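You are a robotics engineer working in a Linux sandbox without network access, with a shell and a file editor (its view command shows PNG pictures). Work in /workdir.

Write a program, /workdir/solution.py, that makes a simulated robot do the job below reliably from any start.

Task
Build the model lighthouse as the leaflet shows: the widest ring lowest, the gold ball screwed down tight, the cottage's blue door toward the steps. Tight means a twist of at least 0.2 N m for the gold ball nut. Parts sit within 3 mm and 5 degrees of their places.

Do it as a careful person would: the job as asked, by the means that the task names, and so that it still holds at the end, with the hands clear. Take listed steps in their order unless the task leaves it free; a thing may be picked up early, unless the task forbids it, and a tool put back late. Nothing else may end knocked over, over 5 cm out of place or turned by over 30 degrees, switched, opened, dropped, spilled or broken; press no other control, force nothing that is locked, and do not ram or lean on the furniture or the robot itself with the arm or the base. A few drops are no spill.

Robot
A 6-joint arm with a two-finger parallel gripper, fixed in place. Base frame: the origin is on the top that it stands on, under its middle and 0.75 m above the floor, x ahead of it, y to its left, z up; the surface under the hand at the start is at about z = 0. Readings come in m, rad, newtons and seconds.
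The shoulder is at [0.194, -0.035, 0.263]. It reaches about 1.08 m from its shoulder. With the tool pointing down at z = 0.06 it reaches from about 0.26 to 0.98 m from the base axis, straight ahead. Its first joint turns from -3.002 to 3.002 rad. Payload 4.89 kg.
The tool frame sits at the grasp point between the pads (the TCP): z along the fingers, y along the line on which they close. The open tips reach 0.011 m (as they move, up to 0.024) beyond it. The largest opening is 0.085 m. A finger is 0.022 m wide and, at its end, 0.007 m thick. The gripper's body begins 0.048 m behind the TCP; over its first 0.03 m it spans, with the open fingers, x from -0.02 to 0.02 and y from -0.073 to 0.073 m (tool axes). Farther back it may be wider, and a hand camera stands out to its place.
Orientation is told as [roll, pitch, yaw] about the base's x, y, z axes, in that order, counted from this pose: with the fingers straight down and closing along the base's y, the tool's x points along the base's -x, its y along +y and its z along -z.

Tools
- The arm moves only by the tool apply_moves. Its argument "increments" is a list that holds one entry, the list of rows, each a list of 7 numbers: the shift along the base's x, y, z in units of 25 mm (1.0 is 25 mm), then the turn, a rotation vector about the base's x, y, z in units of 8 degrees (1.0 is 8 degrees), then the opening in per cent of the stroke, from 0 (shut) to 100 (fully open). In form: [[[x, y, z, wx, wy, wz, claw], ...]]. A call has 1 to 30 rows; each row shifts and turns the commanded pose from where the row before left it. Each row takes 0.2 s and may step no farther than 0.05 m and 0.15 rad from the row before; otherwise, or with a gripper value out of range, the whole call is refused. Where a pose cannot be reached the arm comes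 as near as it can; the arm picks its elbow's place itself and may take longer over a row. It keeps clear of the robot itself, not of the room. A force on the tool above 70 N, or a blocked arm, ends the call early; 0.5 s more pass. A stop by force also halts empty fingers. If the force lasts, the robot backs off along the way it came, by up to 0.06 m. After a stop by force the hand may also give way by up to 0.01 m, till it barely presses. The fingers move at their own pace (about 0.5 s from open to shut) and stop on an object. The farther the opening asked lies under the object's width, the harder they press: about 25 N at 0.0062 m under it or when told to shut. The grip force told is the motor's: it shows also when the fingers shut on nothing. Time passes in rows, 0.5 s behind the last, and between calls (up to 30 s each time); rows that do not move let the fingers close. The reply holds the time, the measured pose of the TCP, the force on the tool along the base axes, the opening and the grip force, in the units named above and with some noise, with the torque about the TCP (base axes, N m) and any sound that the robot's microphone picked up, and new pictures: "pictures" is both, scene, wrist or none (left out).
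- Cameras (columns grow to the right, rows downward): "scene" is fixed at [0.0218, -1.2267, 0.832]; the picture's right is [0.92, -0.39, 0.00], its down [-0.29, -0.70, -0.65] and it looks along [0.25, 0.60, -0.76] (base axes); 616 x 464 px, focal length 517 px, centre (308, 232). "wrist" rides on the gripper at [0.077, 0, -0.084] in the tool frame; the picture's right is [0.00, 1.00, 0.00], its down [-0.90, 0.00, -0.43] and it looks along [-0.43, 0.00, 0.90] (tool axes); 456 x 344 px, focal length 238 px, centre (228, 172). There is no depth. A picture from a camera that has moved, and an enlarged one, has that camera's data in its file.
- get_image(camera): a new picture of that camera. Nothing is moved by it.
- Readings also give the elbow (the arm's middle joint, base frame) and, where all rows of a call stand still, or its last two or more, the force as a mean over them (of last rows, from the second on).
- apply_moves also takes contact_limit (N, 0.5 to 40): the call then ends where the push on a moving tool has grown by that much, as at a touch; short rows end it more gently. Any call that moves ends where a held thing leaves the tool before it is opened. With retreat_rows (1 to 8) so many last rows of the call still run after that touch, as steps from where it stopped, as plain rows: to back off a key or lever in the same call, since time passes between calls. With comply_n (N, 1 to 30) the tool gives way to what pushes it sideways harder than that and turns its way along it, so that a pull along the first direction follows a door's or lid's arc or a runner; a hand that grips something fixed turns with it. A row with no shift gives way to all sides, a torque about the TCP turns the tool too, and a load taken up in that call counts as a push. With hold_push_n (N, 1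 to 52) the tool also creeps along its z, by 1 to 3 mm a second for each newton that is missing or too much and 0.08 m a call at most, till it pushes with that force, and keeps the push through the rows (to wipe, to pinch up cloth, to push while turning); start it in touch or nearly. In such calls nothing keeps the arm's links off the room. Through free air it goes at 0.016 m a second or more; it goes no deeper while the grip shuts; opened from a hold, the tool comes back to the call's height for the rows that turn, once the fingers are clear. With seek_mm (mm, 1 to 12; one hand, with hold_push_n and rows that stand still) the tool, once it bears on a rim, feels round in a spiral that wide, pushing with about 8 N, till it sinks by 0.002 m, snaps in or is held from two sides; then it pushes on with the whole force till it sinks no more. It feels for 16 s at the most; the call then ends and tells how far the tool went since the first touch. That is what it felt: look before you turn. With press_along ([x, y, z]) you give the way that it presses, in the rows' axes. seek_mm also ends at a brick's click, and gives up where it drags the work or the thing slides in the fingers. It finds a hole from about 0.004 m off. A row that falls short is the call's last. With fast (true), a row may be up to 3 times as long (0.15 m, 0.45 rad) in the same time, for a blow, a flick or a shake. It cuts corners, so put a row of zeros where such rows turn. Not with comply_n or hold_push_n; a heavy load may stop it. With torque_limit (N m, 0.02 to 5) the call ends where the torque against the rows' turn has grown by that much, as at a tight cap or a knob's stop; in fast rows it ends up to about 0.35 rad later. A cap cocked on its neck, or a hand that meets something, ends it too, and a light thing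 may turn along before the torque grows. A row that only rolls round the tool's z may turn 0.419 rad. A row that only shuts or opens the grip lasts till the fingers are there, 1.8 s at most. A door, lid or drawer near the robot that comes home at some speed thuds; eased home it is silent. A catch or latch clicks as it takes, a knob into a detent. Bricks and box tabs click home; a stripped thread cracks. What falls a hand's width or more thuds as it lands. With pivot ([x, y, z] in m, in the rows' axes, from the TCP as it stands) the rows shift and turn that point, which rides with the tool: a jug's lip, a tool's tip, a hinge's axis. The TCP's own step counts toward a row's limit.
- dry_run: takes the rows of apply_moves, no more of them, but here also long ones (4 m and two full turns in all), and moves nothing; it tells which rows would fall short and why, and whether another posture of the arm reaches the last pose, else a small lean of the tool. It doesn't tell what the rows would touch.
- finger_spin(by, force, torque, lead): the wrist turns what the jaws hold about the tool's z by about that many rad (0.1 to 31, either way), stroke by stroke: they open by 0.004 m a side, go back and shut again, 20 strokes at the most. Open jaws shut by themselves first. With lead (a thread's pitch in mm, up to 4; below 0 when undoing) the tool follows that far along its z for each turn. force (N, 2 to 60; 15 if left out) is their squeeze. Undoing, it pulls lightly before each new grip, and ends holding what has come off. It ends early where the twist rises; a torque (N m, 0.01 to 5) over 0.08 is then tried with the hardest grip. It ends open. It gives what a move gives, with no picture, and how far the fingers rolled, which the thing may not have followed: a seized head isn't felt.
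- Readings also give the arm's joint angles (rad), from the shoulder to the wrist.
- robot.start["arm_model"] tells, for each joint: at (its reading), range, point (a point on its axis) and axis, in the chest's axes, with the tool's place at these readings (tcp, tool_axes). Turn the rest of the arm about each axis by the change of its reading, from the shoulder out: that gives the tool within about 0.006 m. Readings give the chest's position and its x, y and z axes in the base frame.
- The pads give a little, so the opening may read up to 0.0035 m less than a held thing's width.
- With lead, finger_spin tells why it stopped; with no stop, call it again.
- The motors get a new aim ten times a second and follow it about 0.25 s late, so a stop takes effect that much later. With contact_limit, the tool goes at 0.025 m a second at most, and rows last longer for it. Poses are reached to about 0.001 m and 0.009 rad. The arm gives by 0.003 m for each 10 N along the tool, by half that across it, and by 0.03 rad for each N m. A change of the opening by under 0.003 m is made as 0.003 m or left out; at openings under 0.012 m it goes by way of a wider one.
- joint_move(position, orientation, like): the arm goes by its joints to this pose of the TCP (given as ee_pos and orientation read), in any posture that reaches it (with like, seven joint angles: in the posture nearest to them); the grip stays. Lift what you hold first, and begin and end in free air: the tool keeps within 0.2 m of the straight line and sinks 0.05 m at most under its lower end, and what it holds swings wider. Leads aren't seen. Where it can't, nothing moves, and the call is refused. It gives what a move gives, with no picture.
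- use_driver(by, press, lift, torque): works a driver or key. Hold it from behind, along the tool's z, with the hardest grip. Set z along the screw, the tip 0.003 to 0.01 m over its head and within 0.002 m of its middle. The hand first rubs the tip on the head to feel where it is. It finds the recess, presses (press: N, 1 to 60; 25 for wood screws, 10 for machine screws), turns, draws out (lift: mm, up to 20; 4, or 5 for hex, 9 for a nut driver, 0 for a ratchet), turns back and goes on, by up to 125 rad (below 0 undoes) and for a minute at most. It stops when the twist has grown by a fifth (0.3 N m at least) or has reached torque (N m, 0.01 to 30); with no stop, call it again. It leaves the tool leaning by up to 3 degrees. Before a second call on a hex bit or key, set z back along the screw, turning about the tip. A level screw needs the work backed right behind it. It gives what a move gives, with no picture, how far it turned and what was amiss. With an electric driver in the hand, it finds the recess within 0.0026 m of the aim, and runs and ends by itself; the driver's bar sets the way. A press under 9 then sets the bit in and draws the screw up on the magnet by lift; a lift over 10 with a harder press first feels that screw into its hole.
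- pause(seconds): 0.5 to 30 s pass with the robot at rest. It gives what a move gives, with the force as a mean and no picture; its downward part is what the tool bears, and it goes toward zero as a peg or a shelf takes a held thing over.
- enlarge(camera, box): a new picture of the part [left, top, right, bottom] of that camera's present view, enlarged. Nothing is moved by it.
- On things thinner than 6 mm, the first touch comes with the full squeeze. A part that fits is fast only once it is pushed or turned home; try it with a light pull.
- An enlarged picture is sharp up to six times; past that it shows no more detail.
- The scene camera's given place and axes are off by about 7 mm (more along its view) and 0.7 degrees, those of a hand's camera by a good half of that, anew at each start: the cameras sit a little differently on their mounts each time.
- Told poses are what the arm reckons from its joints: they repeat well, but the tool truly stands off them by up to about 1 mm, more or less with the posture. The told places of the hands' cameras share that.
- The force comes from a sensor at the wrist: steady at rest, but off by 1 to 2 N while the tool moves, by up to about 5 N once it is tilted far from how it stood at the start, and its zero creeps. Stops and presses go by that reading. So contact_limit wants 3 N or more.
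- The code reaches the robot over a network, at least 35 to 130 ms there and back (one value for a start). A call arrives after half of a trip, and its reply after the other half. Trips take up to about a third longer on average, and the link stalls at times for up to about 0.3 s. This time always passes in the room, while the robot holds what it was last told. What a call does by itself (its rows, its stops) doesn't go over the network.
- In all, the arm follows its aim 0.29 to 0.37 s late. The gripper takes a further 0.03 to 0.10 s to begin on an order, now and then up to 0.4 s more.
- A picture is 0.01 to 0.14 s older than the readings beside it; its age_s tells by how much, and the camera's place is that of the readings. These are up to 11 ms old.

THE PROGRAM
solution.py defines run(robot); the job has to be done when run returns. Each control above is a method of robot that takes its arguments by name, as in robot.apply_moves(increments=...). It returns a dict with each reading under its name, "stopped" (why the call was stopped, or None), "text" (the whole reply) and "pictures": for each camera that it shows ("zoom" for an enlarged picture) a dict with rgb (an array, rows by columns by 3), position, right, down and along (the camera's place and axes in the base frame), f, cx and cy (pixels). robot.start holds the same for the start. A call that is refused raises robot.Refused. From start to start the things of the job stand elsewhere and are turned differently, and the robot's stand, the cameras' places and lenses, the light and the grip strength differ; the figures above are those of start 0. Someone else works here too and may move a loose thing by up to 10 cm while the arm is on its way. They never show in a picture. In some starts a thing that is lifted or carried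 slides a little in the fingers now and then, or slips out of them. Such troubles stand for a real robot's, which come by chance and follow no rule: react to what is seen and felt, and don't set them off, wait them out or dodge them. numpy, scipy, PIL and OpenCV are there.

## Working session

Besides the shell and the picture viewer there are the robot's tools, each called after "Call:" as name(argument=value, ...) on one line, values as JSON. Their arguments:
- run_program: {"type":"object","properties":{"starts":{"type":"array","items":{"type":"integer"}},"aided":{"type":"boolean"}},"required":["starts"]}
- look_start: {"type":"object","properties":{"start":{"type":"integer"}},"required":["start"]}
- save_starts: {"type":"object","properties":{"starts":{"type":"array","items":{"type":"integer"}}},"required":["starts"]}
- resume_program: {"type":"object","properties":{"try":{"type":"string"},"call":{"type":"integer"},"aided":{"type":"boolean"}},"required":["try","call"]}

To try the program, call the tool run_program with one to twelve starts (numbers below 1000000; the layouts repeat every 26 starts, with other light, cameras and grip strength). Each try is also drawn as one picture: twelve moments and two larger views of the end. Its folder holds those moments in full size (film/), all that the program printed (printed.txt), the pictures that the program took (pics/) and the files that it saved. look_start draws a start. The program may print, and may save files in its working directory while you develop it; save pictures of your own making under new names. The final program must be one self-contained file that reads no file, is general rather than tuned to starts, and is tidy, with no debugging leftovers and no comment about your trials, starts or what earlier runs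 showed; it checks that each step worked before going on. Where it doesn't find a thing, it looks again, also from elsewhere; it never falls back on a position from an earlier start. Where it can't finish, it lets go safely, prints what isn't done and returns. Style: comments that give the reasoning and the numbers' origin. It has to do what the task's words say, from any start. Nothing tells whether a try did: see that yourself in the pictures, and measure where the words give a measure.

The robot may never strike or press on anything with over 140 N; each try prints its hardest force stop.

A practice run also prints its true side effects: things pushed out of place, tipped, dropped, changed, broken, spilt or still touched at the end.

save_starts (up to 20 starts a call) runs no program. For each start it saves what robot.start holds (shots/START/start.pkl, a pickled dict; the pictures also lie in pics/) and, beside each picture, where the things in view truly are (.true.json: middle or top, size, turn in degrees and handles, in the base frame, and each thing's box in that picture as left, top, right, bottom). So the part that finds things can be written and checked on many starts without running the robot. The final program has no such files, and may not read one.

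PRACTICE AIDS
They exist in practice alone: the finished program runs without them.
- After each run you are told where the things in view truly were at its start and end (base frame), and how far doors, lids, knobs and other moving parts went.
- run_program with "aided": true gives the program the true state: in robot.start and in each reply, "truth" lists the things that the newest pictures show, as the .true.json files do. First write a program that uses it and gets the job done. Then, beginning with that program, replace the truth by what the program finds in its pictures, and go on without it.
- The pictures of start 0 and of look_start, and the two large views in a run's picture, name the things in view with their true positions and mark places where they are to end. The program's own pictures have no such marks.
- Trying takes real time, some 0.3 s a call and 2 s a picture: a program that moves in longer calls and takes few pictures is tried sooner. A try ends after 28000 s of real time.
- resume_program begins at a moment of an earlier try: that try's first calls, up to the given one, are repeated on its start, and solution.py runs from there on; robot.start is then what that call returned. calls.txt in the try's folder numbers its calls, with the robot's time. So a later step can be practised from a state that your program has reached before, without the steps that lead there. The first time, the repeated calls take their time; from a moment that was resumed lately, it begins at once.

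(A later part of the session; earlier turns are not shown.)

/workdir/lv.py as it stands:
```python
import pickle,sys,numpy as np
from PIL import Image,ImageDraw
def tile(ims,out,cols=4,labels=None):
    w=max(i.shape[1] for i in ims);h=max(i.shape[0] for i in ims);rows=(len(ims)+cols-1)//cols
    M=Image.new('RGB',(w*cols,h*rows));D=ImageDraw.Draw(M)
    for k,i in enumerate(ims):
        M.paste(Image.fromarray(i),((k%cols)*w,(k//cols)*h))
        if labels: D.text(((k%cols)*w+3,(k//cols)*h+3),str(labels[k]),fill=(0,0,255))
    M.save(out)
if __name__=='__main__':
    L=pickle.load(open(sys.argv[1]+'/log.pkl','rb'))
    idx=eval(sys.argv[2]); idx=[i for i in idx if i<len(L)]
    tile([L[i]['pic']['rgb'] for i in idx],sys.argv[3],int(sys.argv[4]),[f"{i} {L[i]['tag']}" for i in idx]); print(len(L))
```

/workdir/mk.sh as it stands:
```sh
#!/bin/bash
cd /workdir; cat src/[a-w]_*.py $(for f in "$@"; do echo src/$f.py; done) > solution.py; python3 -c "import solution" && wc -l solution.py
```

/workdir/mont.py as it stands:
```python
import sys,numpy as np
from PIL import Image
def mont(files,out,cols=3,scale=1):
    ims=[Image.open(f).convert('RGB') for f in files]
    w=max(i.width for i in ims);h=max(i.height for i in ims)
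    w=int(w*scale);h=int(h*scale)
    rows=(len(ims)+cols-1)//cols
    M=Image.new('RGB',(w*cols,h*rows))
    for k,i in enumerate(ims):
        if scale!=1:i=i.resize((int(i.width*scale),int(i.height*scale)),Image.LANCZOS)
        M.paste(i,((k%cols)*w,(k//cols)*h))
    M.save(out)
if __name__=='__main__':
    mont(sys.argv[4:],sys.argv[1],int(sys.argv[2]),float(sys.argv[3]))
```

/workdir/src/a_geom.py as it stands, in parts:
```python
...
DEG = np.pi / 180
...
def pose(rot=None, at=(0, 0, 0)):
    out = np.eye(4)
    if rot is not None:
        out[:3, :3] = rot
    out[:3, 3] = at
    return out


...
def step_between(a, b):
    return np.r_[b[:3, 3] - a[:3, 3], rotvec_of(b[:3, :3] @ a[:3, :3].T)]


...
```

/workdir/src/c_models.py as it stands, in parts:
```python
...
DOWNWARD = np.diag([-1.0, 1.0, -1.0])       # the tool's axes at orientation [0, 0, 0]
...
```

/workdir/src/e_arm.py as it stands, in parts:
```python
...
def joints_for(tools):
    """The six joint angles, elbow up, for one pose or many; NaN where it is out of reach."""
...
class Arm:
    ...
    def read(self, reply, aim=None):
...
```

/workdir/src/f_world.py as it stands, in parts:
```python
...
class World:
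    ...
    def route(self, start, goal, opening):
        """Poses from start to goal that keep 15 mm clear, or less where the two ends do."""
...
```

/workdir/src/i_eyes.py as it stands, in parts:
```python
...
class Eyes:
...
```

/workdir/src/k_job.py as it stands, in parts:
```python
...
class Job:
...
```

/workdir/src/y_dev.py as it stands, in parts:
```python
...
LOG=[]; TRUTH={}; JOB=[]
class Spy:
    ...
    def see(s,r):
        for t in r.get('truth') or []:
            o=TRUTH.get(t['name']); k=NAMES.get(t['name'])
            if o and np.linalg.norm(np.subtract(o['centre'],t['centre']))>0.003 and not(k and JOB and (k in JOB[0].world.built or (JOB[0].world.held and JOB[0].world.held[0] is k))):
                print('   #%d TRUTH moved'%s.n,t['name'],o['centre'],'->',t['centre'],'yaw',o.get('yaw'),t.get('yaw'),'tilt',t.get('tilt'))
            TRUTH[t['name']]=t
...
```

```bash
cd /workdir && cat src/i_eyes.py src/k_job.py
```

```text
# ----------------------------------------------------------------------------
# Getting about, and taking pictures with the hand's camera
# ----------------------------------------------------------------------------

def from_above(directions):
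    return 2.5 * np.arccos(directions[:, 2])


def from_the_side(earlier, elevation=42 * DEG, azimuth=None):
    """Prefers slanting views, from that azimuth if given, and 50 degrees or more from the earlier ones."""
    def cost(directions):
        out = 4 * np.abs(np.arcsin(directions[:, 2]) - elevation)
        if azimuth is not None:
            out += 3 * np.abs(wrap(np.arctan2(directions[:, 1], directions[:, 0]) - azimuth))
        for other in earlier:
            out += 6 * np.maximum(50 * DEG - np.arccos(np.clip(directions @ other, -1, 1)), 0)
        return out
    return cost


def along(direction):
    return lambda directions: -3 * directions @ direction


class Eyes:
    # Where in the picture a thing may be put: clear of the fingers, which fill its lower corners.
    BEARINGS = unit([(0, -0.42, 1), (-0.6, -0.35, 1), (0.6, -0.35, 1), (0, -0.15, 1), (-0.3, -0.4, 1), (0.3, -0.4, 1)])

    def __init__(self, arm, world):
        self.arm, self.world, self.mount = arm, world, Mount()
        lens = arm.robot.start["pictures"]["wrist"]
        self.f, self.half = lens["f"], np.array([lens["cx"], lens["cy"]])

    def travel(self, goal):
        path = self.world.route(self.arm.aim, goal, self.arm.opening)
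        if path is None:
            raise Mishap("there is no clear way for the arm")
        stopped = self.arm.follow(path)
        if stopped:
            raise Mishap(f"the arm did not arrive ({stopped})")

    def screens(self, tool, subjects):
        """All that may hide the subjects. Things are shrunk a little, as the subject may touch them."""
        out = [hull.at(tool).grown(0.7 * MM) for hull in hand(self.arm.opening).hulls[:-2]]
        out += [hull.grown(-MM) for hull in self.world.hulls(without=[BOARD, LEAFLET, *subjects])]
        if self.world.held and self.world.held[0] not in subjects:
            kind, inside = self.world.held
            out.append(kind.shape.hull.at(tool @ inside).grown(2 * MM))
        return out

    def whole(self, subjects=()):
        picture = self.arm.robot.get_image(camera="wrist")["pictures"]["wrist"]
        return View(picture, self.mount, self.screens(self.arm.tool, subjects))

    def zoom(self, point, size, subjects):
        """An enlarged picture that takes in `size` metres round the point."""
        eye = self.arm.tool @ pose(CAMERA_AXES, CAMERA_AT) @ self.mount.pose()
        local = apply(inverse(eye), point)
        depth = max(local[2], 0.03)
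        share = np.clip(0.5 * size * self.f * np.linalg.norm(local) / depth ** 2 / self.half[1], 1 / 6, 1)
        half = share * self.half
        middle = np.clip(self.half + self.f * local[:2] / depth, half, 2 * self.half - half)
        reply = self.arm.robot.enlarge(camera="wrist", box=[float(v) for v in np.r_[middle - half, middle + half]])
        return View(reply["pictures"]["zoom"], self.mount, self.screens(self.arm.tool, subjects))

    def stand_for(self, point, distance, size, subjects, prefer, rots=None):
        """Bring the camera to that distance from the point, with a clear view of it."""
        now = self.arm.aim
        if rots is None:
            azimuths = heading(np.cross(now[:3, 1], UP)) + np.arange(12) * 30 * DEG
            rots = [pointing(a, lean * DEG) for a in azimuths for lean in (-20, 0, 20, 35, 50)]
        tools = np.array([pose(rot, point - rot @ (CAMERA_AT + far * CAMERA_AXES @ bearing))
                          for rot in rots for bearing in self.BEARINGS for far in (distance, 1.3 * distance)])
        eyes = tools[:, :3, 3] + tools[:, :3, :3] @ CAMERA_AT
        joints = joints_for(tools)
        cost = (prefer(unit(eyes - point)) + 0.5 * discomfort(joints) + np.tile([0, 0.7], len(tools) // 2)
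                + 0.3 * np.abs(joints - joints_for(now)).max(1))
        cost[~within_range(joints)] = np.inf
        hulls = self.world.hulls()
        around = point + 0.3 * size * np.array([0 * UP, EX, -EX, EY, -EY])
        best, lowest = None, np.inf
        for k in np.argsort(cost):
            if not cost[k] < lowest:
                break
            if self.world.room(tools[k], self.arm.opening, hulls, True) > 15 * MM:
                hidden = np.any([hull.cuts(around, eyes[k]) for hull in self.screens(tools[k], subjects)], axis=0)
                if cost[k] + 4 * hidden.mean() < lowest:
                    best, lowest = tools[k], cost[k] + 4 * hidden.mean()
        if best is None:
            raise Mishap("there is no place to look from")
        self.travel(best)

    def look(self, point, size, subjects, prefer, distance=0.18, rots=None):
        self.stand_for(point, distance, size, subjects, prefer, rots)
        return self.zoom(point, size, subjects)


def direction_of(view, point):
    return unit(view.eye[:3, 3] - point)


# ----------------------------------------------------------------------------
# The job
# ----------------------------------------------------------------------------

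def note(*words):
    print(*words)


def mm(v):
    return np.round(np.asarray(v) * 1e3, 1).tolist()


PLINTH_ALONE = Shape(PLINTH)
OVERHEAD = 0.03     # a part is carried in this far above what guides it


def entry_of(kind):
    """How far above its seat a part first meets what guides it: the plinth, the walls or the rod."""
    return {COTTAGE: 7.5 * MM, COTTAGE_ROOF: 6 * MM}.get(kind, ROD_TOP * MM - kind.seat[2, 3])


def middle_of(kind, where):
    return apply(where, kind.shape.middle)


class Job:
    def __init__(self, robot):
        self.robot = robot
        self.arm, self.world = Arm(robot), World()
        self.eyes = Eyes(self.arm, self.world)
        self.first_sight = None     # the held part as the camera saw it, and as it truly was, when gripped
        self.width = None

    # -- looking ---------------------------------------------------------------

    def calibrate(self):
        """Find how the hand's camera truly sits, from the rock seen with the hand turned five ways."""
        world, eyes = self.world, self.eyes
        middle, plinth, tip = apply(world.rock, np.array([(45, -15, 30), (*PLINTH_AT, 30), (0, 0, ROD_TOP - 8)]) * MM)
        outward = heading(middle - SHOULDER)
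        whole, close = [], []
        for turned, lean, distance in ((-120, 0, 0.36), (-60, 25, 0.22), (0, -15, 0.36), (60, 0, 0.22), (120, 15, 0.36)):
            rots = [pointing(outward + (turned + a) * DEG, (lean + b) * DEG) for a in (0, -20, 20) for b in (0, -10, 10)]
            eyes.stand_for(middle if distance > 0.3 else plinth, distance, 0.06, [ROCK], from_the_side([], 62 * DEG), rots)
            close.append(eyes.zoom(plinth, 0.08, [ROCK]))
            if distance > 0.3:
                whole.append(eyes.zoom(middle, 0.24, [ROCK]))
                close.append(eyes.zoom(tip, 0.06, [ROCK]))
        found = fit(ROCK.shape, world.rock, whole, 12 * MM, FLAT, 0.8 * MM, eyes.mount)
        found = fit(ROCK_MARKS, found.pose, close, 2.5 * MM, FLAT, mount=eyes.mount)
        note("calibrated", round(found.score, 2), mm(eyes.mount.error), mm(found.shifts))
        world.rock = found.pose

    def inspect(self, kind):
        """Look at a loose part from above and from the side. Returns the views."""
        world = self.world
        for attempt in range(3):
            if kind not in world.loose:
                self.search_for(kind)
            spot = middle_of(kind, world.loose[kind])
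            size = 2 * kind.shape.radius + 0.03
            views = [self.eyes.look(spot, size, [kind], from_above)]
            side = None
            if kind is COTTAGE:
                side = heading(world.loose[kind][:3, 1] * np.sign(world.loose[kind][:3, 1] @ (SHOULDER - spot)))
            views.append(self.eyes.look(spot, size, [kind], from_the_side([direction_of(views[0], spot)], azimuth=side)))
            found = find_pose(kind, spot, views, 15 * MM, world.floors(spot))
            note("inspect", kind, round(found.score, 2), mm(middle_of(kind, found.pose)), "tilt", round(angle(found.pose[:3, 2], UP) / DEG, 1), mm(found.shifts[0]))
            if found.score > 0.35:
                world.loose[kind] = squared_up(kind, found.pose)
                if kind is COTTAGE:
                    self.find_door(views)
                return views
            del world.loose[kind]
        raise Mishap(f"the {kind} is not found")

    def find_door(self, views):
        """Turn the cottage's pose so that its door is on the -y side."""
        where = self.world.loose[COTTAGE]
        grid = np.array(box(np.linspace(-2.5, 2.5, 4), (-19,), np.linspace(4, 12, 5))) * MM
        blues = []
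        for spin in HALF_ROUND:
            points, blue = apply(where @ spin, grid), []
            for view in views:
                if direction_of(view, points[0]) @ -(where @ spin)[:3, 1] > 0.3:
                    r, g, b = view.colours(view.project(points)).mean(0)
                    blue.append(float((b - r) / (b + r)))
            blues.append(max(blue, default=None))
        note("door", blues)
        door = [k for k in (0, 1) if blues[k] is not None and blues[k] > 0.2]
        back = [k for k in (0, 1) if blues[k] is not None and blues[k] <= 0.2]
        self.world.loose[COTTAGE] = where @ HALF_ROUND[door[0] if door else 1 - back[0]]

    def see_in_hand(self):
        """The held part's pose in the tool's frame, as one picture gives it."""
        kind, inside = self.world.held
        tool, where = self.arm.tool, self.arm.tool @ inside
        view = self.eyes.zoom(middle_of(kind, where), 2 * kind.shape.radius + 0.025, [kind])
        tilt = 1 * DEG if kind is NUT else 3 * DEG
        spread = np.array([3 * MM] * 3 + [tilt] * 3)
        found = fit(kind.shape, where, [view], 1.5 * MM, spread)
        if self.first_sight:
            # A slide goes down or out along the fingers, and may turn the part about the grip.
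            starts = [shifted(where, far * way) for far in (3 * MM, 6 * MM, 10 * MM) for way in (-UP, tool[:3, 2])]
            if found.score < 0.8 * self.first_sight[2]:
                pivot = middle_of(kind, where)
                starts += [pose(None, pivot) @ pose(turn(a * DEG * tool[:3, 1])) @ pose(None, -pivot) @ start
                           for a in (-10, 10) for start in (where, starts[0], starts[2])]
            for start in starts if found.score < 0.97 * self.first_sight[2] else []:
                other = fit(kind.shape, start, [view], 2.5 * MM, spread)
                if other.score > found.score + 0.02:
                    found = other
        return inverse(tool) @ found.pose, found.score

    def check_hold(self):
        """Make sure that the part is still held, and follow it if it has slid. Returns how far it slid."""
        kind, inside = self.world.held
        if self.arm.opening < self.arm.asked_opening + 1.5 * MM:
            self.world.held = None
            raise Mishap(f"the {kind} has slipped out")
        seen, score = self.see_in_hand()
        seen_first, true_first, first_score = self.first_sight
        # One picture tells depth only to a millimetre or two, so the change since the grip is used.
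        now = seen @ inverse(seen_first) @ true_first
        change = middle_of(kind, now) - middle_of(kind, inside)
        depth = unit(middle_of(kind, inside) - CAMERA_AT)
        across = change - (change @ depth) * depth
        turned = angle(now[:3, 2], inside[:3, 2])
        note("  hold", round(score, 2), mm(change), "across", mm(np.linalg.norm(across)), "turned", round(turned / DEG, 1), "opening", self.arm.opening)
        if np.linalg.norm(across) < 0.7 * MM and abs(change @ depth) < 2.5 * MM and turned < 2 * DEG:
            return 0.0
        self.world.held = (kind, now)
        return float(np.linalg.norm(change))

    # -- handling --------------------------------------------------------------

    def take(self, kind, grip, stance, views):
        arm, world = self.arm, self.world
        planned = world.loose[kind]
        arm.open_to(stance.opening)
        self.eyes.travel(shifted(stance.tool, LIFT * UP))
        spot = middle_of(kind, planned)
        view = self.eyes.zoom(spot, 2 * kind.shape.radius + 0.03, [kind])
        alone = fit(kind.shape, planned, [view], 1.5 * MM, np.array([0.7 * MM] * 3 + [0.5 * DEG] * 3))
        found = polish(kind, planned, views + [view], 1.0 * MM, world.floors(spot))
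        note("  before", round(alone.score, 2), round(alone.seen, 2), round(found.score, 2), mm(middle_of(kind, found.latest) - spot), round(gap(found.pose, planned)[1] / DEG, 1))
        if alone.score < 0.25 and alone.seen > 0.3:
            raise Mishap(f"the {kind} has moved")
        where = found.latest
        tool = shifted(stance.tool, middle_of(kind, where) - spot)
        if arm.line(shifted(tool, 12 * MM * UP), 0.08, rest=0) or arm.line(tool, contact_limit=6):
            note("  met", mm(arm.tool[:3, 3] - tool[:3, 3]), arm.reply["stopped"])
            if arm.tool[2, 3] > tool[2, 3] + 1.5 * MM:
                arm.line(shifted(tool, LIFT * UP))
                raise Mishap(f"the fingers met something beside the {kind}")
        arm.open_to(grip.width - 10 * MM)
        note("  shut", arm.opening, round(grip.width, 4), arm.reply["grip_force"], arm.reply["ft_force"], mm(arm.tool[:3, 3] - tool[:3, 3]))
        if abs(arm.opening - grip.width + 1.5 * MM) > 3 * MM:
            arm.open_to(stance.opening)
            arm.line(shifted(tool, LIFT * UP))
            raise Mishap(f"the fingers missed the {kind}")
        inside = inverse(arm.tool) @ where
        inside[1, 3] -= middle_of(kind, inside)[1]      # the fingers centre it
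        world.held, self.width, self.first_sight = (kind, inside), arm.opening, None
        del world.loose[kind]
        seen, score = self.see_in_hand()
        change = middle_of(kind, seen) - middle_of(kind, inside)
        depth = unit(middle_of(kind, inside) - CAMERA_AT)
        note("  first", round(score, 2), mm(change), "depth", mm(change @ depth), np.round(step_between(inside, seen)[3:] / DEG, 1))
        true = shifted(seen, -np.clip(change @ depth, -3 * MM, 3 * MM) * depth)
        if gap(seen, inside)[1] < 3 * DEG:
            true = shifted(inside, middle_of(kind, true) - middle_of(kind, inside))
        world.held, self.first_sight = (kind, true), (seen, true, score)
        arm.line(shifted(arm.aim, LIFT * UP))
        self.check_hold()

    def stance_for(self, goals, rise):
        kind, inside = self.world.held
        stance = best_stance(self.world, goals @ inverse(inside), self.width, rise, self.world.hulls(), leaving=True)
        if stance.tool is None:
            raise Mishap(f"the {kind} cannot be put down as it is held")
        return stance

    def sight(self, shape, where, size, rot, subjects):
        """Fit the shape in a view from each side, with the hand turned as it will be for the work."""
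        point = apply(where, shape.middle)
        views = [self.eyes.look(point, size, subjects, along(side * rot[:, 1]), 0.16, [rot]) for side in (-1, 1)]
        found = fit(shape, where, views, 4 * MM, np.array([0.004, 0.004, 0.001, 1e-4, 1e-4, 0.05]))
        note("  sight", round(found.score, 2), round(found.seen, 2), mm(apply(found.pose, shape.middle) - point), round(gap(found.pose, where)[1] / DEG, 2), mm(found.shifts[0]))
        if found.score < 0.4:
            raise Mishap("the rock is not where it was")
        return found.pose

    def let_go(self, opening):
        arm = self.arm
        arm.open_to(opening)
        self.world.held = None
        arm.line(shifted(arm.aim, -BACK_OFF * arm.aim[:3, 2]))

    def lower(self, kind, seat_height):
        """Lower the held part to its seat, feeling round wherever it catches. Returns what is left to go."""
        arm = self.arm

        def left():
            return (arm.tool @ self.world.held[1])[2, 3] - seat_height

        idle = 0
        while idle < 3:
            before = left()
            stopped = arm.line(shifted(arm.aim, -(left() + 2 * MM) * UP), contact_limit=5)
            note("  down", bool(stopped), "left", mm(left()), mm(arm.tool[:2, 3] - self.where_to[:2, 3]), arm.reply["ft_force"], arm.opening)
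            if left() < 2 * MM:
                break
            stopped = arm.feel_down(3 + idle)
            note("  seek", (stopped or "")[18:70], "left", mm(left()), mm(arm.tool[:2, 3] - self.where_to[:2, 3]), arm.reply["ft_force"], arm.opening, arm.reply["time"])
            idle = idle + 1 if before - left() < 3 * MM else 0
        return left()

    def fit_on(self, kind):
        arm, world = self.arm, self.world
        entry = entry_of(kind)
        stance = self.stance_for(world.seat(kind) @ kind.alike, entry + OVERHEAD)
        spin = inverse(world.seat(kind)) @ stance.tool @ world.held[1]
        rot = stance.tool[:3, :3]
        if kind is COTTAGE:
            seat = self.sight(PLINTH_ALONE, world.rock, 0.08, rot, [ROCK]) @ kind.seat
        elif kind is COTTAGE_ROOF:
            seat = self.sight(COTTAGE.shape, world.seat(COTTAGE), 0.09, rot, [COTTAGE]) @ inverse(COTTAGE.seat) @ kind.seat
        else:
            seat = self.sight(ROD_END, world.rock, 0.05, rot, [ROCK]) @ kind.seat
        seat = seat @ spin
        self.eyes.travel(shifted(seat @ inverse(world.held[1]), (entry + OVERHEAD) * UP))
        self.check_hold()
        for _ in range(3):
            self.where_to = seat @ inverse(world.held[1])
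            arm.line(shifted(self.where_to, (entry + 7 * MM) * UP))
            if not self.check_hold():
                break
        if kind is NUT:
            arm.line(shifted(self.where_to, 2 * MM * UP), contact_limit=4)
            note("  down", mm(arm.tool[:3, 3] - self.where_to[:3, 3]))
            self.screw()
        else:
            self.lower(kind, seat[2, 3])
        self.let_go(stance.opening)
        world.built.append(kind)
        view = self.eyes.zoom(middle_of(kind, seat), 2 * kind.shape.radius + 0.03, [kind])
        found = fit(kind.shape, seat, [view], 2 * MM, np.array([1 * MM] * 2 + [3 * MM] + [2 * DEG] * 3))
        note("  seated", round(found.score, 2), round(found.seen, 2), mm(found.pose[:3, 3] - seat[:3, 3]), round(gap(found.pose, seat)[1] / DEG, 1))

    def screw(self):
        for _ in range(5):
            reply = self.robot.finger_spin(by=31, force=20, torque=0.35, lead=1.25)
            self.arm.read(reply)
            note("  spin", mm(self.arm.tool[:3, 3] - self.where_to[:3, 3]), reply["text"].split("\n")[-3:], reply["time"])
            if reply["stopped"]:
                break

    def restage(self, kind, views):
        """Set the part down on a bare spot, in a way from which it can go to its seat."""
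        world = self.world
        where = world.loose[kind]
        lying = -where[2, :3] if angle(where[:3, 2], UP) > 40 * DEG else -UP
        for spot in free_spots(world, where[:3, 3])[:1]:
            rests = [kind.rests[0]] + [r for r in kind.rests if abs(r[2]) < 0.5 and lying[2] > 0.5] + [
                kind.rests[np.argmax(kind.rests[:, 2] * lying[2] + np.hypot(*kind.rests[:, :2].T) * np.hypot(*lying[:2]))]]
            for rest in rests:
                goals = resting_poses(kind, rest, spot)
                plan = plan_move(world, kind, goals, LIFT, kind.grips)
                if plan:
                    g = plan[0]
                    note("restage", kind, mm(spot), rest, "lean", round(np.arctan2(-g.tool[2, 0], -g.tool[2, 2]) / DEG), "tip", mm(apply(g.tool, [0, 0, fingertip(g.width)])), "flaw", round(g.flaw, 2), round(plan[1].cost, 2))
                    self.take(kind, *plan, views)
                    stance = self.stance_for(goals, LIFT)
                    self.eyes.travel(shifted(stance.tool, LIFT * UP))
                    self.check_hold()
                    self.arm.line(shifted(stance.tool, 10 * MM * UP), rest=0)
                    self.arm.line(shifted(stance.tool, -3 * MM * UP), contact_limit=3)
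                    note("  set down", mm(self.arm.tool[:3, 3] - stance.tool[:3, 3]), self.arm.reply["ft_force"])
                    world.loose[kind] = stance.tool @ world.held[1]
                    self.let_go(stance.opening)
                    return
        raise Mishap(f"there is no way to grip the {kind}")

    def fetch(self, kind):
        world = self.world
        for _ in range(4):
            views = self.inspect(kind)
            grips = [g for g in kind.grips if kind is not NUT or g.tool[2, 2] < -0.999]
            plan = plan_move(world, kind, world.seat(kind) @ kind.alike, entry_of(kind) + OVERHEAD, grips)
            if plan:
                g = plan[0]
                note("plan", kind, "lean", round(np.arctan2(-g.tool[2, 0], -g.tool[2, 2]) / DEG), "tip", mm(apply(g.tool, [0, 0, fingertip(g.width)])), "flaw", round(g.flaw, 2), round(plan[1].cost, 2))
                return self.take(kind, *plan, views)
            self.restage(kind, views)
        raise Mishap(f"the {kind} could not be brought into reach")

    def add(self, kind):
        for _ in range(4):
            try:
                if not self.world.held:
                    self.fetch(kind)
                return self.fit_on(kind)
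            except Mishap as mishap:
                note("MISHAP", mishap, "call", self.robot.n)
                if self.world.held and self.arm.opening < self.arm.asked_opening + 1.5 * MM:
                    self.world.held = None
                if "left the tool" in str(mishap):
                    self.world.held = None
                if "moved" in str(mishap):
                    del self.world.loose[kind]
        raise Mishap(f"the {kind} could not be fitted")

    def build(self):
        self.survey()
        self.calibrate()
        for kind in PARTS:
            self.add(kind)
        self.eyes.travel(self.world.raised(self.arm.aim, 0.33))


def run(robot):
    Job(robot).build()
```

```bash
cd /workdir && cat src/y_dev.py src/z_aid.py load.py; ls runs; for s in 29 38; do d=$(ls -d runs/*start$s | tail -1); echo == $d; tail -5 $d/calls.txt | cut -c1-400; tail -12 $d/printed.txt | cut -c1-300; done
```

```text
# ---- development hooks (not part of the final program) ----
import pickle, traceback, sys
NAMES={'widest white tower ring':RINGS[0],'wide red tower ring':RINGS[1],'middle white tower ring':RINGS[2],'narrow red tower ring':RINGS[3],'narrowest white tower ring':RINGS[4],'gallery':GALLERY,'yellow lens':LENS,'lantern glass':GLASS,'round red roof':ROUND_ROOF,'white cottage':COTTAGE,'cottage roof':COTTAGE_ROOF,'gold ball nut':NUT}
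LOG=[]; TRUTH={}; JOB=[]
class Spy:
    def __init__(s,robot):
        s.r=robot; s.start=robot.start; s.Refused=robot.Refused; s.n=0; s.see(robot.start)
    def see(s,r):
        for t in r.get('truth') or []:
            o=TRUTH.get(t['name']); k=NAMES.get(t['name'])
            if o and np.linalg.norm(np.subtract(o['centre'],t['centre']))>0.003 and not(k and JOB and (k in JOB[0].world.built or (JOB[0].world.held and JOB[0].world.held[0] is k))):
                print('   #%d TRUTH moved'%s.n,t['name'],o['centre'],'->',t['centre'],'yaw',o.get('yaw'),t.get('yaw'),'tilt',t.get('tilt'))
            TRUTH[t['name']]=t
    def __getattr__(s,name):
        def call(**kw):
            r=getattr(s.r,name)(**kw); s.see(r); s.n+=1
            if r.get('stopped') and not any(w in r['stopped'] for w in('as much as was asked','sank','twist')): print('   #%d'%s.n,r['stopped'])
            if 'heard' in r['text']: print('   #%d'%s.n,[l for l in r['text'].split('\n') if 'heard' in l])
            for cam,p in (r.get('pictures') or {}).items():
                J=JOB[0]; W=J.world; f=sys._getframe(1); st=[]
                while f and len(st)<5: st.append(f.f_code.co_name); f=f.f_back
                import cv2
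                LOG.append(dict(n=s.n,cam=kw.get('camera'),zoom=cam=='zoom',stack=st,pic={**p,'rgb':cv2.imencode('.png',np.asarray(p['rgb']))[1]},tool=J.arm.tool.copy(),opening=J.arm.opening,mount=J.eyes.mount.error.copy(),truth=r.get('truth'),
                    rock=W.rock,loose={k.name:v.copy() for k,v in W.loose.items()},built=[k.name for k in W.built],held=W.held and (W.held[0].name,W.held[1].copy()),boards=list(W.boards),leaflet=W.leaflet,kind=CUR[0]))
            return r
        return call
CUR=[None]
_add=Job.add
def add(self,kind):
    CUR[0]=kind.name; print('==',kind,'call',self.robot.n,'t',self.arm.reply['time']); return _add(self,kind)
Job.add=add
_run=run
def run(robot):
    spy=Spy(robot); init=Job.__init__
    def init2(self,r): JOB[:]=[self]; init(self,r)
    Job.__init__=init2
    try: _run(spy)
    except Exception: print(traceback.format_exc())
    finally:
        Job.__init__=init
        pickle.dump(dict(log=LOG,start=robot.start),open('log.pkl','wb')); print('END call',spy.n,'t',JOB[0].arm.reply['time'])

def tpose(t): return pose(turn(UP*t['yaw']*DEG),[*t['centre'][:2],0])
def from_truth(self,kinds):
    W=self.world
    for n,k in NAMES.items():
        if k in kinds and n in TRUTH:
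            t=TRUTH[n]; W.loose[k]=k.resting(turn(UP*t['yaw']*DEG),np.array(t['centre']),0.008 if t['tilt']<40 else 0)
def aided_survey(self):
    W=self.world
    sc=View(self.robot.start['pictures']['scene'],Mount()); mid=sc.on_level(sc.centre,0)
    print('aim',mid, TRUTH['grey model rock']['centre'])
    W.rock=tpose(TRUTH['grey model rock'])@pose(None,[-0.044,0.0176,0])
    out=unit((mid-SHOULDER)*[1,1,0]); side=np.cross(UP,out); dist=np.linalg.norm((mid-SHOULDER)[:2])
    self.eyes.travel(W.raised(self.arm.aim,0.45))
    self.robot.get_image(camera='scene')
    for dr,ds in ((-0.25,0),(-0.02,-0.15),(-0.02,0.15),(0.18,0)):
        p=mid+dr*out+ds*side
        rot=pointing(heading(out),-10*DEG if dr<0.1 else 10*DEG)
        T=W.raised(pose(rot,p+0.40*UP-rot@[0.077,0,0]-(0.12*out if dr>0.1 else 0)),0.4)
        self.eyes.travel(T); self.eyes.whole()
        for b in ((0,0,228,172),(228,0,456,172),(114,120,342,292)): self.robot.enlarge(camera='wrist',box=list(b))
    self.robot.get_image(camera='scene')
    from_truth(self,PARTS)
    W.boards=[tpose(t) for n,t in TRUTH.items() if 'board' in n]
    t=TRUTH['lighthouse leaflet']; print(t); c=np.array(t['centre'])
    best=max((pose(turn(UP*(t['yaw']*DEG+a*np.pi/2)),[*c[:2],0]) for a in range(4)),key=lambda P:P[:3,0]@(c-W.rock[:3,3])*(1 if abs(P[:3,1]@unit(W.boards[0][:3,3]-W.boards[1][:3,3]))>0.7 else 0))
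    W.leaflet=best@pose(None,[-0.0965,0,0]); print('leaflet',W.leaflet[:3,3],heading(W.leaflet[:3,0])/DEG,len(W.loose),len(W.boards))
    L=W.leaflet
    def strange(p):
        q=apply(inverse(L),p)
        return np.minimum.reduce([0.21-q[:,0],np.maximum(np.hypot(q[:,0]-0.012,q[:,1]-0.856)-0.15,q[:,2]-0.42),np.maximum(np.hypot(q[:,0]-0.085,q[:,1]-0.265)-0.06,q[:,2]-0.06),np.maximum(-q[:,1]-0.23,q[:,2]*0-1)*0+np.maximum(q[:,1]+0.25,p[:,2]-0.01)])
    W.strange=strange
Job.survey=aided_survey
def search_for(self,kind):
    self.eyes.travel(self.world.raised(self.arm.aim,0.4)); self.robot.get_image(camera='scene'); self.eyes.whole(); self.arm.open_to(0.085); from_truth(self,[kind])
Job.search_for=search_for
import glob,pickle,time,sys,json
for _f in sorted(glob.glob('/workdir/src/[a-w]_*.py')): exec(compile(open(_f).read(),_f,'exec'))
from lv import tile
003_start2
004_start2
005_start2
006_start2
007_start2
008_start2
009_start27
009_start29
009_start30
009_start38
== runs/009_start29
1 0.9 s apply_moves
    ~~~~~~~~~~~~~~~~^^
  File "solution.py", line 1595, in build
    self.survey()
    ~~~~~~~~~~~^^
  File "solution.py", line 1660, in aided_survey
    self.eyes.travel(W.raised(self.arm.aim,0.45))
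    ~~~~~~~~~~~~~~~~^^^^^^^^^^^^^^^^^^^^^^^^^^^^^
  File "solution.py", line 1219, in travel
    raise Mishap(f"the arm did not arrive ({stopped})")
<run_path>.Mishap: the arm did not arrive (the pose is out of reach)

END call 1 t 0.9
== runs/009_start38
32 26.7 s enlarge
33 26.8 s enlarge
34 31.1 s apply_moves
35 31.1 s enlarge
36 33.2 s apply_moves
    ~~~~~~~~~~~~~~^^
  File "solution.py", line 1324, in calibrate
    eyes.stand_for(middle if distance > 0.3 else plinth, distance, 0.06, [ROCK], from_the_side([], 62 * DEG), rots)
    ~~~~~~~~~~~~~~^^^^^^^^^^^^^^^^^^^^^^^^^^^^^^^^^^^^^^^^^^^^^^^^^^^^^^^^^^^^^^^^^^^^^^^^^^^^^^^^^^^^^^^^^^^^^^^^^
  File "solution.py", line 1270, in stand_for
    self.travel(best)
    ~~~~~~~~~~~^^^^^^
  File "solution.py", line 1219, in travel
    raise Mishap(f"the arm did not arrive ({stopped})")
<run_path>.Mishap: the arm did not arrive (the pose is out of reach)

END call 36 t 33.2
```

```bash
cd /workdir && cat > t3.py <<'E'
exec(open('load.py').read())
np.set_printoptions(precision=3,suppress=True,linewidth=160)
for s in (27,29,38):
    L=pickle.load(open(f'runs/009_start{s}/log.pkl','rb')); st=L['start']
    print(s,st['ee_pos'],st['orientation'],[ (k,v) for k,v in st.items() if 'joint' in k])
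    rot=Rotation.from_euler('xyz',st['orientation']).as_matrix()@DOWNWARD; T=pose(rot,st['ee_pos'])
    print(joints_for(T))
    for e in L['log'][-4:]: print(e['n'],e['stack'],joints_for(e['tool']),e['tool'][:3,3])
print(st['arm_model'])
for s in range(26):
    st=pickle.load(open(f'shots/{s}/start.pkl','rb'))
    print(s,st['ee_pos'],st['orientation'],[v for k,v in st.items() if 'joint' in k])
E
python3 t3.py; ls runs/009_start29; cat runs/009_start27/printed.txt | head -40
```

```text
27 [0.3968, -0.3249, 0.2687] [0.0, 0.0, 0.0] [('joint angles', [-1.058, -0.003, 0.0, 2.042, 2.04, 1.571, -1.058])]
[-1.058 -0.003  2.043  2.04   1.571 -1.058]
41 ['zoom', 'look', 'inspect', 'fetch', 'add'] [-1.386  1.252  0.41   1.661  1.573 -1.098] [ 0.356 -0.854  0.118]
43 ['zoom', 'look', 'inspect', 'fetch', 'add'] [-1.386  1.252  0.41   1.661  1.573 -1.098] [ 0.356 -0.854  0.118]
45 ['zoom', 'look', 'inspect', 'fetch', 'add'] [-1.386  1.252  0.41   1.661  1.573 -1.098] [ 0.356 -0.854  0.118]
47 ['zoom', 'look', 'inspect', 'fetch', 'add'] [-1.386  1.251  0.409  1.659  1.573 -1.098] [ 0.355 -0.854  0.119]
29 [-0.2874, -0.7205, 0.435] [0.0, 0.0, 0.0] [('joint angles', [-2.189, 0.855, 0.0, 0.363, 1.218, 1.571, -2.189])]
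[-2.188  0.855  0.364  1.219  1.571 -2.188]
38 [0.4867, -0.3899, 0.3154] [0.003, 0.002, 0.0] [('joint angles', [-0.974, 0.213, 0.0, 1.67, 1.88, 1.571, -0.974])]
[-0.974  0.214  1.669  1.879  1.571 -0.974]
31 ['zoom', 'calibrate', 'build', 'run', 'run'] [-1.517  0.775  0.961  1.652  1.542  0.355] [ 0.242 -0.755  0.253]
32 ['zoom', 'calibrate', 'build', 'run', 'run'] [-1.517  0.775  0.961  1.652  1.542  0.355] [ 0.242 -0.755  0.253]
33 ['zoom', 'calibrate', 'build', 'run', 'run'] [-1.517  0.775  0.961  1.652  1.542  0.355] [ 0.242 -0.755  0.253]
35 ['zoom', 'calibrate', 'build', 'run', 'run'] [-1.887  0.424  1.887  2.398  1.419 -1.057] [ 0.04  -0.609  0.157]
{'at': [-0.97459, 0.21293, 0.0, 1.67028, 1.88042, 1.57027, -0.97424], 'range': [[-2.96706, 2.96706], [-1.65806, 1.95477], [0.0, 0.0], [0.03491, 2.86234], [-1.15192, 4.76475], [-2.96706, 2.96706], [-3.05433, 3.05433]], 'point': [[0.06, 0.0, 0.0], [0.1742, 0.0775, 0.0], [0.1742, 0.0775, 0.0], [0.1162, -0.0704, 0.4154], [0.3256, -0.3791, 0.2949], [0.4307, -0.3078, 0.2949], [0.4868, -0.3903, 0.1947]], 'axis': [[0.0, 0.0, 1.0], [0.8275, 0.5614, 0.0], [0.0, 0.0, 0.0], [0.8275, 0.5614, 0.0], [-0.8275, -0.5614, 0.0], [-0.5614, 0.8275, 0.0028], [-0.0011, 0.0026, -1.0]], 'slides': [False, False, False, False, False, False, False], 'tcp': [0.4866, -0.3899, 0.0526], 'tool_axes': [[-1.0, 0.0005, 0.0011], [0.0005, 1.0, 0.0026], [-0.0011, 0.0026, -1.0]]}
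0 [0.0587, -0.5399, 0.2642] [0.0, 0.0, 0.0] [[-1.824, 0.171, 0.0, 1.864, 2.035, 1.571, -1.824]]
1 [0.4262, -0.4097, 0.2826] [-0.002, 0.0, 0.002] [[-1.087, 0.175, 0.0, 1.81, 1.984, 1.571, -1.089]]
2 [0.4166, -0.1746, 0.2791] [0.0, 0.0, 0.0] [[-0.799, -0.201, 0.0, 2.187, 1.986, 1.571, -0.799]]
3 [0.064, -0.5126, 0.2939] [0.0, 0.0, -0.002] [[-1.827, 0.077, 0.0, 1.888, 1.965, 1.571, -1.827]]
4 [0.3856, -0.2281, 0.3344] [0.0, 0.0, 0.0] [[-0.955, -0.25, 0.0, 2.075, 1.824, 1.571, -0.955]]
5 [0.2816, -0.52, 0.3157] [0.0, 0.0, -0.002] [[-1.407, 0.182, 0.0, 1.709, 1.892, 1.571, -1.407]]
6 [0.2235, -0.4026, 0.2585] [0.0, 0.0, -0.002] [[-1.499, -0.075, 0.0, 2.142, 2.066, 1.571, -1.497]]
7 [0.5302, 0.0576, 0.3006] [0.0, 0.003, 0.002] [[-0.164, -0.021, 0.0, 1.97, 1.946, 1.573, -0.168]]
8 [0.3337, -0.4481, 0.3132] [-0.004, 0.002, 0.0] [[-1.279, 0.089, 0.0, 1.822, 1.915, 1.574, -1.279]]
9 [-0.0163, -0.5697, 0.27] [0.0, 0.0, 0.0] [[-1.939, 0.244, 0.0, 1.756, 2.0, 1.571, -1.939]]
10 [0.466, -0.1682, 0.2657] [0.0, 0.0, 0.0] [[-0.703, -0.072, 0.0, 2.115, 2.046, 1.571, -0.703]]
11 [0.3468, -0.537, 0.292] [0.0, 0.0, 0.0] [[-1.302, 0.3, 0.0, 1.621, 1.922, 1.571, -1.302]]
12 [0.2616, -0.4878, 0.2552] [0.0, 0.0, 0.0] [[-1.435, 0.154, 0.0, 1.909, 2.063, 1.571, -1.435]]
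13 [0.5468, -0.2883, 0.3403] [0.0, 0.0, 0.0] [[-0.773, 0.166, 0.0, 1.662, 1.827, 1.571, -0.773]]
14 [-0.232, -0.7411, 0.2262] [-0.003, 0.003, 0.0] [[-2.115, 0.794, 0.0, 1.016, 1.813, 1.573, -2.115]]
15 [-0.0116, -0.5518, 0.2569] [0.0, 0.0, -0.001] [[-1.943, 0.216, 0.0, 1.827, 2.044, 1.571, -1.941]]
16 [0.4594, -0.178, 0.3148] [-0.002, -0.002, 0.0] [[-0.73, -0.129, 0.0, 2.032, 1.906, 1.573, -0.73]]
17 [0.2155, -0.4442, 0.3371] [0.0, 0.002, -0.002] [[-1.522, -0.061, 0.0, 1.911, 1.85, 1.573, -1.52]]
18 [0.4601, 0.0574, 0.2663] [0.0, 0.0, 0.0] [[-0.195, -0.166, 0.0, 2.196, 2.03, 1.571, -0.195]]
19 [0.4012, -0.4573, 0.2519] [0.0, 0.0, 0.0] [[-1.168, 0.253, 0.0, 1.796, 2.049, 1.571, -1.168]]
20 [0.4367, -0.0843, 0.3427] [0.0, 0.0, 0.0] [[-0.574, -0.288, 0.0, 2.079, 1.791, 1.571, -0.574]]
21 [0.4301, -0.3883, 0.3189] [0.0, 0.002, 0.0] [[-1.061, 0.113, 0.0, 1.78, 1.892, 1.571, -1.061]]
22 [0.5374, 0.0261, 0.3437] [0.002, 0.0, -0.003] [[-0.23, -0.045, 0.0, 1.88, 1.833, 1.569, -0.227]]
23 [0.3205, -0.3773, 0.3016] [0.0, 0.0, 0.002] [[-1.264, -0.063, 0.0, 2.007, 1.946, 1.571, -1.265]]
24 [0.355, -0.4074, 0.3297] [0.0, 0.0, -0.002] [[-1.213, 0.024, 0.0, 1.847, 1.873, 1.571, -1.211]]
25 [0.0657, -0.63, 0.3302] [0.0, 0.0, -0.002] [[-1.775, 0.323, 0.0, 1.489, 1.812, 1.571, -1.775]]
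calls.txt
film
film.png
log.pkl
pics
printed.txt
solution.py
aim [ 0.22609208 -0.63055902  0.        ] [0.099, -0.668, 0.112]
{'name': 'lighthouse leaflet', 'centre': [0.47, -0.835, 0.133], 'size': [0.42, 0.193, 0.265], 'yaw': -90.0, 'tilt': 0, 'foot_top_z': [0.0, 0.265]}
leaflet [ 0.3735 -0.835   0.    ] 0.0 12 2
calibrated 0.74 [2.4, -2.5, -0.5, 1.3, -10.6, -3.9] [[0.3, 0.4, -0.2], [-0.1, -0.2, 0.0], [0.6, -1.0, -0.2], [-1.2, 0.1, -0.7], [-0.6, 0.2, 0.2], [0.5, 0.1, 1.6], [0.3, 0.1, -1.2], [0.2, 0.4, 0.4]]
== cottage call 39 t 31.8
MISHAP there is no clear way for the arm call 41
MISHAP there is no clear way for the arm call 43
MISHAP there is no clear way for the arm call 45
MISHAP there is no clear way for the arm call 47
Traceback (most recent call last):
  File "solution.py", line 1642, in run
    try: _run(spy)
         ~~~~^^^^^
  File "solution.py", line 1603, in run
    Job(robot).build()
    ~~~~~~~~~~~~~~~~^^
  File "solution.py", line 1598, in build
    self.add(kind)
    ~~~~~~~~^^^^^^
  File "solution.py", line 1635, in add
    CUR[0]=kind.name; print('==',kind,'call',self.robot.n,'t',self.arm.reply['time']); return _add(self,kind)
                                                                                              ~~~~^^^^^^^^^^^
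  File "solution.py", line 1592, in add
    raise Mishap(f"the {kind} could not be fitted")
<run_path>.Mishap: the cottage could not be fitted

END call 47 t 41.7
```

```bash
cd /workdir && python3 - <<'E'
import re
s=open('src/y_dev.py').read()
s=s.replace("""            r=getattr(s.r,name)(**kw); s.see(r); s.n+=1
""","""            r=getattr(s.r,name)(**kw); s.see(r); s.n+=1
            CALLS.append((s.n,name,kw,{k:v for k,v in r.items() if k not in('pictures','truth')}))
""").replace("LOG=[]; ","LOG=[]; CALLS=[]; ").replace("dict(log=LOG,","dict(log=LOG,calls=CALLS,")
open('src/y_dev.py','w').write(s)
E
cat > /tmp/z_t.py <<'E'
_tr=Eyes.travel
def tr(self,goal):
    path=self.world.route(self.arm.aim,goal,self.arm.opening)
    if path:
        rows=[(step_between(a,b)/np.repeat([0.025,8*DEG],3)).tolist()+[100] for a,b in zip([self.arm.aim]+path,path)][:30]
        r=self.arm.robot.dry_run(increments=[rows]); print('DRY',r['text'][:600])
    try: _tr(self,goal)
    except Mishap:
        print(self.arm.reply['text']); print(np.round([joints_for(p) for p in path],3)); raise
Eyes.travel=tr
Job.add=lambda s,k:None
E
cp /tmp/z_t.py src/z_t.py; ./mk.sh y_dev z_aid z_t
```

```text
1694 solution.py
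```

Call:
run_program(starts=[29,38], aided=true)

```text
start 29: the program ran to its end; ended at 1 s after 2 calls; force stops 0; side effects: none; picture: runs/010_start29/film.png
truly, at the start (base frame, m): grey model rock middle [0.185, -0.619, 0.112], turned -98.0 degrees; widest white tower ring middle [0.391, -0.222, 0.019], turned 72.0 degrees; wide red tower ring middle [0.173, -0.325, 0.021], turned 94.0 degrees; middle white tower ring middle [0.343, -0.351, 0.021], turned -97.0 degrees; narrow red tower ring middle [0.241, -0.235, 0.021], turned 113.0 degrees; narrowest white tower ring middle [0.146, -0.232, 0.021], turned 69.0 degrees; gallery middle [0.248, -0.311, 0.016], turned -93.0 degrees; yellow lens middle [0.15, -0.75, 0.009], turned 180.0 degrees; lantern glass middle [0.144, -0.825, 0.024], turned 159.0 degrees; round red roof middle [0.221, -0.835, 0.019], turned 165.0 degrees; white cottage middle [0.35, -0.787, 0.023], turned -138.0 degrees; cottage roof middle [0.335, -0.902, 0.025], turned 0.0 degrees; gold ball nut middle [0.269, -0.909, 0.02], turned -143.0 degrees
truly, at the end (base frame, m): grey model rock middle [0.185, -0.619, 0.112], turned -98.0 degrees; widest white tower ring middle [0.391, -0.222, 0.019], turned 72.0 degrees; wide red tower ring middle [0.173, -0.325, 0.021], turned 94.0 degrees; middle white tower ring middle [0.343, -0.351, 0.021], turned -97.0 degrees; narrow red tower ring middle [0.241, -0.235, 0.021], turned 113.0 degrees; narrowest white tower ring middle [0.146, -0.232, 0.021], turned 69.0 degrees; gallery middle [0.248, -0.311, 0.016], turned -93.0 degrees; yellow lens middle [0.15, -0.75, 0.009], turned 180.0 degrees; lantern glass middle [0.144, -0.825, 0.024], turned 159.0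 degrees; round red roof middle [0.221, -0.835, 0.019], turned 165.0 degrees; white cottage middle [0.35, -0.787, 0.023], turned -138.0 degrees; cottage roof middle [0.335, -0.902, 0.025], turned 0.0 degrees; gold ball nut middle [0.269, -0.909, 0.02], turned -143.0 degrees
aim [ 0.2639049  -0.57974879  0.        ] [0.185, -0.619, 0.112]
DRY would fall short: row 1, 2 (row 1: the arm would meet the robot's body; short by 0.015 m and 0.0 rad; no clear posture reaches the last pose from here)
time: 1.0
ee_pos: [-0.2874, -0.7191, 0.4358]
orientation: [0.0, 0.0, 0.0]
ft_force: [0.1, -0.9, -0.3]
wrist_torque: [0.13, 0.0, 0.01]
opening: 0.0851
grip_force: 0.1
joint angles: [-2.189, 0.848, 0.0, 0.372, 1.222, 1.571, -2.189]
elbow: [-0.1191, -0.2638, 0.544]
out of reach, approached as far as the arm can: row 1 (row 1: the arm would meet the robot's body; short by 0.015 m and 0.0 rad)
joints allow a turn about the tool's z of: [5.236, -0.873]
chest position: [-0.0001, 0.0001, 0.263]
chest axes: [[1.0, 0.0, 0.0], [0.0, 1.0, 0.0], [0.0, 0.0, 1.0]]
[[-2.192  0.789  0.462  1.251  1.571 -2.192]
 [-2.195  0.727  0.556  1.282  1.571 -2.195]
 [-2.195  0.727  0.556  1.282  1.571 -2.195]]
Traceback (most recent call last):
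  File "solution.py", line 1643, in run
    try: _run(spy)
         ~~~~^^^^^
  File "solution.py", line 1603, in run
    Job(robot).build()
    ~~~~~~~~~~~~~~~~^^
  File "solution.py", line 1595, in build
    self.survey()
    ~~~~~~~~~~~^^
  File "solution.py", line 1661, in aided_survey
    self.eyes.travel(W.raised(self.arm.aim,0.45))
    ~~~~~~~~~~~~~~~~^^^^^^^^^^^^^^^^^^^^^^^^^^^^^
  File "solution.py", line 1690, in tr
    try: _tr(self,goal)
         ~~~^^^^^^^^^^^
  File "solution.py", line 1219, in travel
    raise Mishap(f"the arm did not arrive ({stopped})")
<run_path>.Mishap: the arm did not arrive (the pose is out of reach)

END call 2 t 1.0

start 38: the program ran to its end; ended at 34 s after 46 calls; force stops 0; side effects: none; picture: runs/010_start38/film.png
truly, at the start (base frame, m): grey model rock middle [0.094, -0.641, 0.112], turned 134.0 degrees; widest white tower ring middle [0.32, -0.258, 0.021], turned -91.0 degrees; wide red tower ring middle [0.058, -0.352, 0.018], turned -21.0 degrees; middle white tower ring middle [0.341, -0.356, 0.019], turned -140.0 degrees; narrow red tower ring middle [0.2, -0.292, 0.021], turned 3.0 degrees; narrowest white tower ring middle [0.066, -0.273, 0.02], turned -7.0 degrees; gallery middle [0.164, -0.379, 0.016], turned 145.0 degrees; yellow lens middle [0.358, -0.846, 0.009], turned 94.0 degrees; lantern glass middle [0.131, -0.923, 0.024], turned -6.0 degrees; round red roof middle [0.082, -0.83, 0.019], turned -19.0 degrees; white cottage middle [0.285, -0.863, 0.023], turned 0.0 degrees; cottage roof middle [0.285, -0.952, 0.025], turned 0.0 degrees; gold ball nut middle [0.211, -0.89, 0.02], turned -73.0 degrees; mosquito mat heater plug middle [0.588, -0.4, 0.15], turned -90.0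 degrees; desk fan plug middle [0.588, -0.17, 0.15], turned -90.0 degrees; mosquito mat heater cord middle [0.546, -0.45, 0.027]
truly, at the end (base frame, m): grey model rock middle [0.094, -0.641, 0.112], turned 134.0 degrees; widest white tower ring middle [0.32, -0.258, 0.021], turned -91.0 degrees; wide red tower ring middle [0.058, -0.352, 0.018], turned -21.0 degrees; middle white tower ring middle [0.341, -0.356, 0.019], turned -140.0 degrees; narrow red tower ring middle [0.2, -0.292, 0.021], turned 3.0 degrees; narrowest white tower ring middle [0.066, -0.273, 0.02], turned -7.0 degrees; gallery middle [0.164, -0.379, 0.016], turned 145.0 degrees; yellow lens middle [0.358, -0.846, 0.009], turned 94.0 degrees; lantern glass middle [0.131, -0.923, 0.024], turned -6.0 degrees; round red roof middle [0.082, -0.83, 0.019], turned -19.0 degrees; white cottage middle [0.285, -0.863, 0.023], turned 0.0 degrees; cottage roof middle [0.285, -0.952, 0.025], turned 0.0 degrees; gold ball nut middle [0.211, -0.89, 0.02], turned -73.0 degrees; lighthouse parts board middle [0.2, -0.91, 0.004], turned -90.0 degrees; lighthouse ring board middle [0.202, -0.319, 0.004], turned -90.0 degrees; mosquito heater switch middle [0.41, -0.56, 0.025], turned to -7.0 degrees (shut -7.0, open 7.0)
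truly, parts that move: mosquito heater switch turns from -7 (shut) to 7 (open) degrees: -7 at the start, -7 to -7 on the way, -7 at the end
, 'centre': [0.47, -0.835, 0.133], 'size': [0.42, 0.193, 0.265], 'yaw': -90.0, 'tilt': 0, 'foot_top_z': [0.0, 0.265]}
leaflet [ 0.3735 -0.835   0.    ] 0.0 12 2
DRY every row is in reach
DRY every row is in reach
DRY every row is in reach
DRY every row is in reach
DRY would fall short: row 6, 7, 8, 9, 10 (row 6: the arm would meet the robot's body; short by 0.011 m and 0.07 rad; no clear posture reaches the last pose from here; it does with the tool turned by [-0.052, 0.262, 0.0] rad about the base axes)
time: 34.4
ee_pos: [0.0316, -0.6451, 0.2264]
orientation: [0.071, -0.269, -0.267]
ft_force: [-0.5, -0.4, -1.5]
wrist_torque: [0.03, -0.14, -0.01]
opening: 0.0853
grip_force: 0.1
joint angles: [-1.923, 0.457, 0.0, 1.576, 1.937, 1.309, -1.681]
elbow: [0.0018, -0.1789, 0.6441]
out of reach, approached as far as the arm can: row 6 (row 6: the arm would meet the robot's body; short by 0.011 m and 0.07 rad)
joints allow a turn about the tool's z of: [4.712, -1.222]
chest position: [-0.0, -0.0001, 0.2628]
chest axes: [[1.0, 0.0, 0.0], [0.0, 1.0, 0.0], [0.0, 0.0, 1.0]]
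[[-1.892  0.428  1.854  2.349  1.407 -1.12 ]
 [-1.899  0.435  1.791  2.256  1.385 -1.247]
 [-1.906  0.441  1.729  2.162  1.363 -1.375]
 [-1.913  0.448  1.665  2.068  1.341 -1.503]
 [-1.921  0.455  1.602  1.973  1.318 -1.632]
 [-1.928  0.462  1.538  1.877  1.296 -1.762]
 [-1.935  0.47   1.473  1.781  1.273 -1.893]
 [-1.943  0.477  1.409  1.684  1.251 -2.025]
 [-1.95   0.484  1.343  1.587  1.228 -2.158]
 [-1.954  0.487  1.311  1.538  1.216 -2.224]
 [-1.954  0.487  1.311  1.538  1.216 -2.224]]
Traceback (most recent call last):
  File "solution.py", line 1643, in run
    try: _run(spy)
         ~~~~^^^^^
  File "solution.py", line 1603, in run
    Job(robot).build()
    ~~~~~~~~~~~~~~~~^^
  File "solution.py", line 1596, in build
    self.calibrate()
    ~~~~~~~~~~~~~~^^
  File "solution.py", line 1324, in calibrate
    eyes.stand_for(middle if distance > 0.3 else plinth, distance, 0.06, [ROCK], from_the_side([], 62 * DEG), rots)
    ~~~~~~~~~~~~~~^^^^^^^^^^^^^^^^^^^^^^^^^^^^^^^^^^^^^^^^^^^^^^^^^^^^^^^^^^^^^^^^^^^^^^^^^^^^^^^^^^^^^^^^^^^^^^^^^
  File "solution.py", line 1270, in stand_for
    self.travel(best)
    ~~~~~~~~~~~^^^^^^
  File "solution.py", line 1690, in tr
    try: _tr(self,goal)
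         ~~~^^^^^^^^^^^
  File "solution.py", line 1219, in travel
    raise Mishap(f"the arm did not arrive ({stopped})")
<run_path>.Mishap: the arm did not arrive (the pose is out of reach)

END call 46 t 34.4
```

```bash
cd /workdir && ls runs/010_start38/film runs/010_start29/film; python3 mont.py v/a.png 2 1.0 $(ls runs/010_start38/film/* | tail -2) $(ls runs/010_start29/film/* | tail -2)
```

```text
runs/010_start29/film:
00_0s.png
01_0s.png
02_0s.png
03_0s.png
04_0s.png
05_0s.png
06_1s.png
07_1s.png
08_1s.png
09_1s.png
10_1s.png
11_1s.png

runs/010_start38/film:
00_0s.png
01_2s.png
02_2s.png
03_9s.png
04_15s.png
05_16s.png
06_16s.png
07_21s.png
08_27s.png
09_34s.png
10_34s.png
11_34s.png
```

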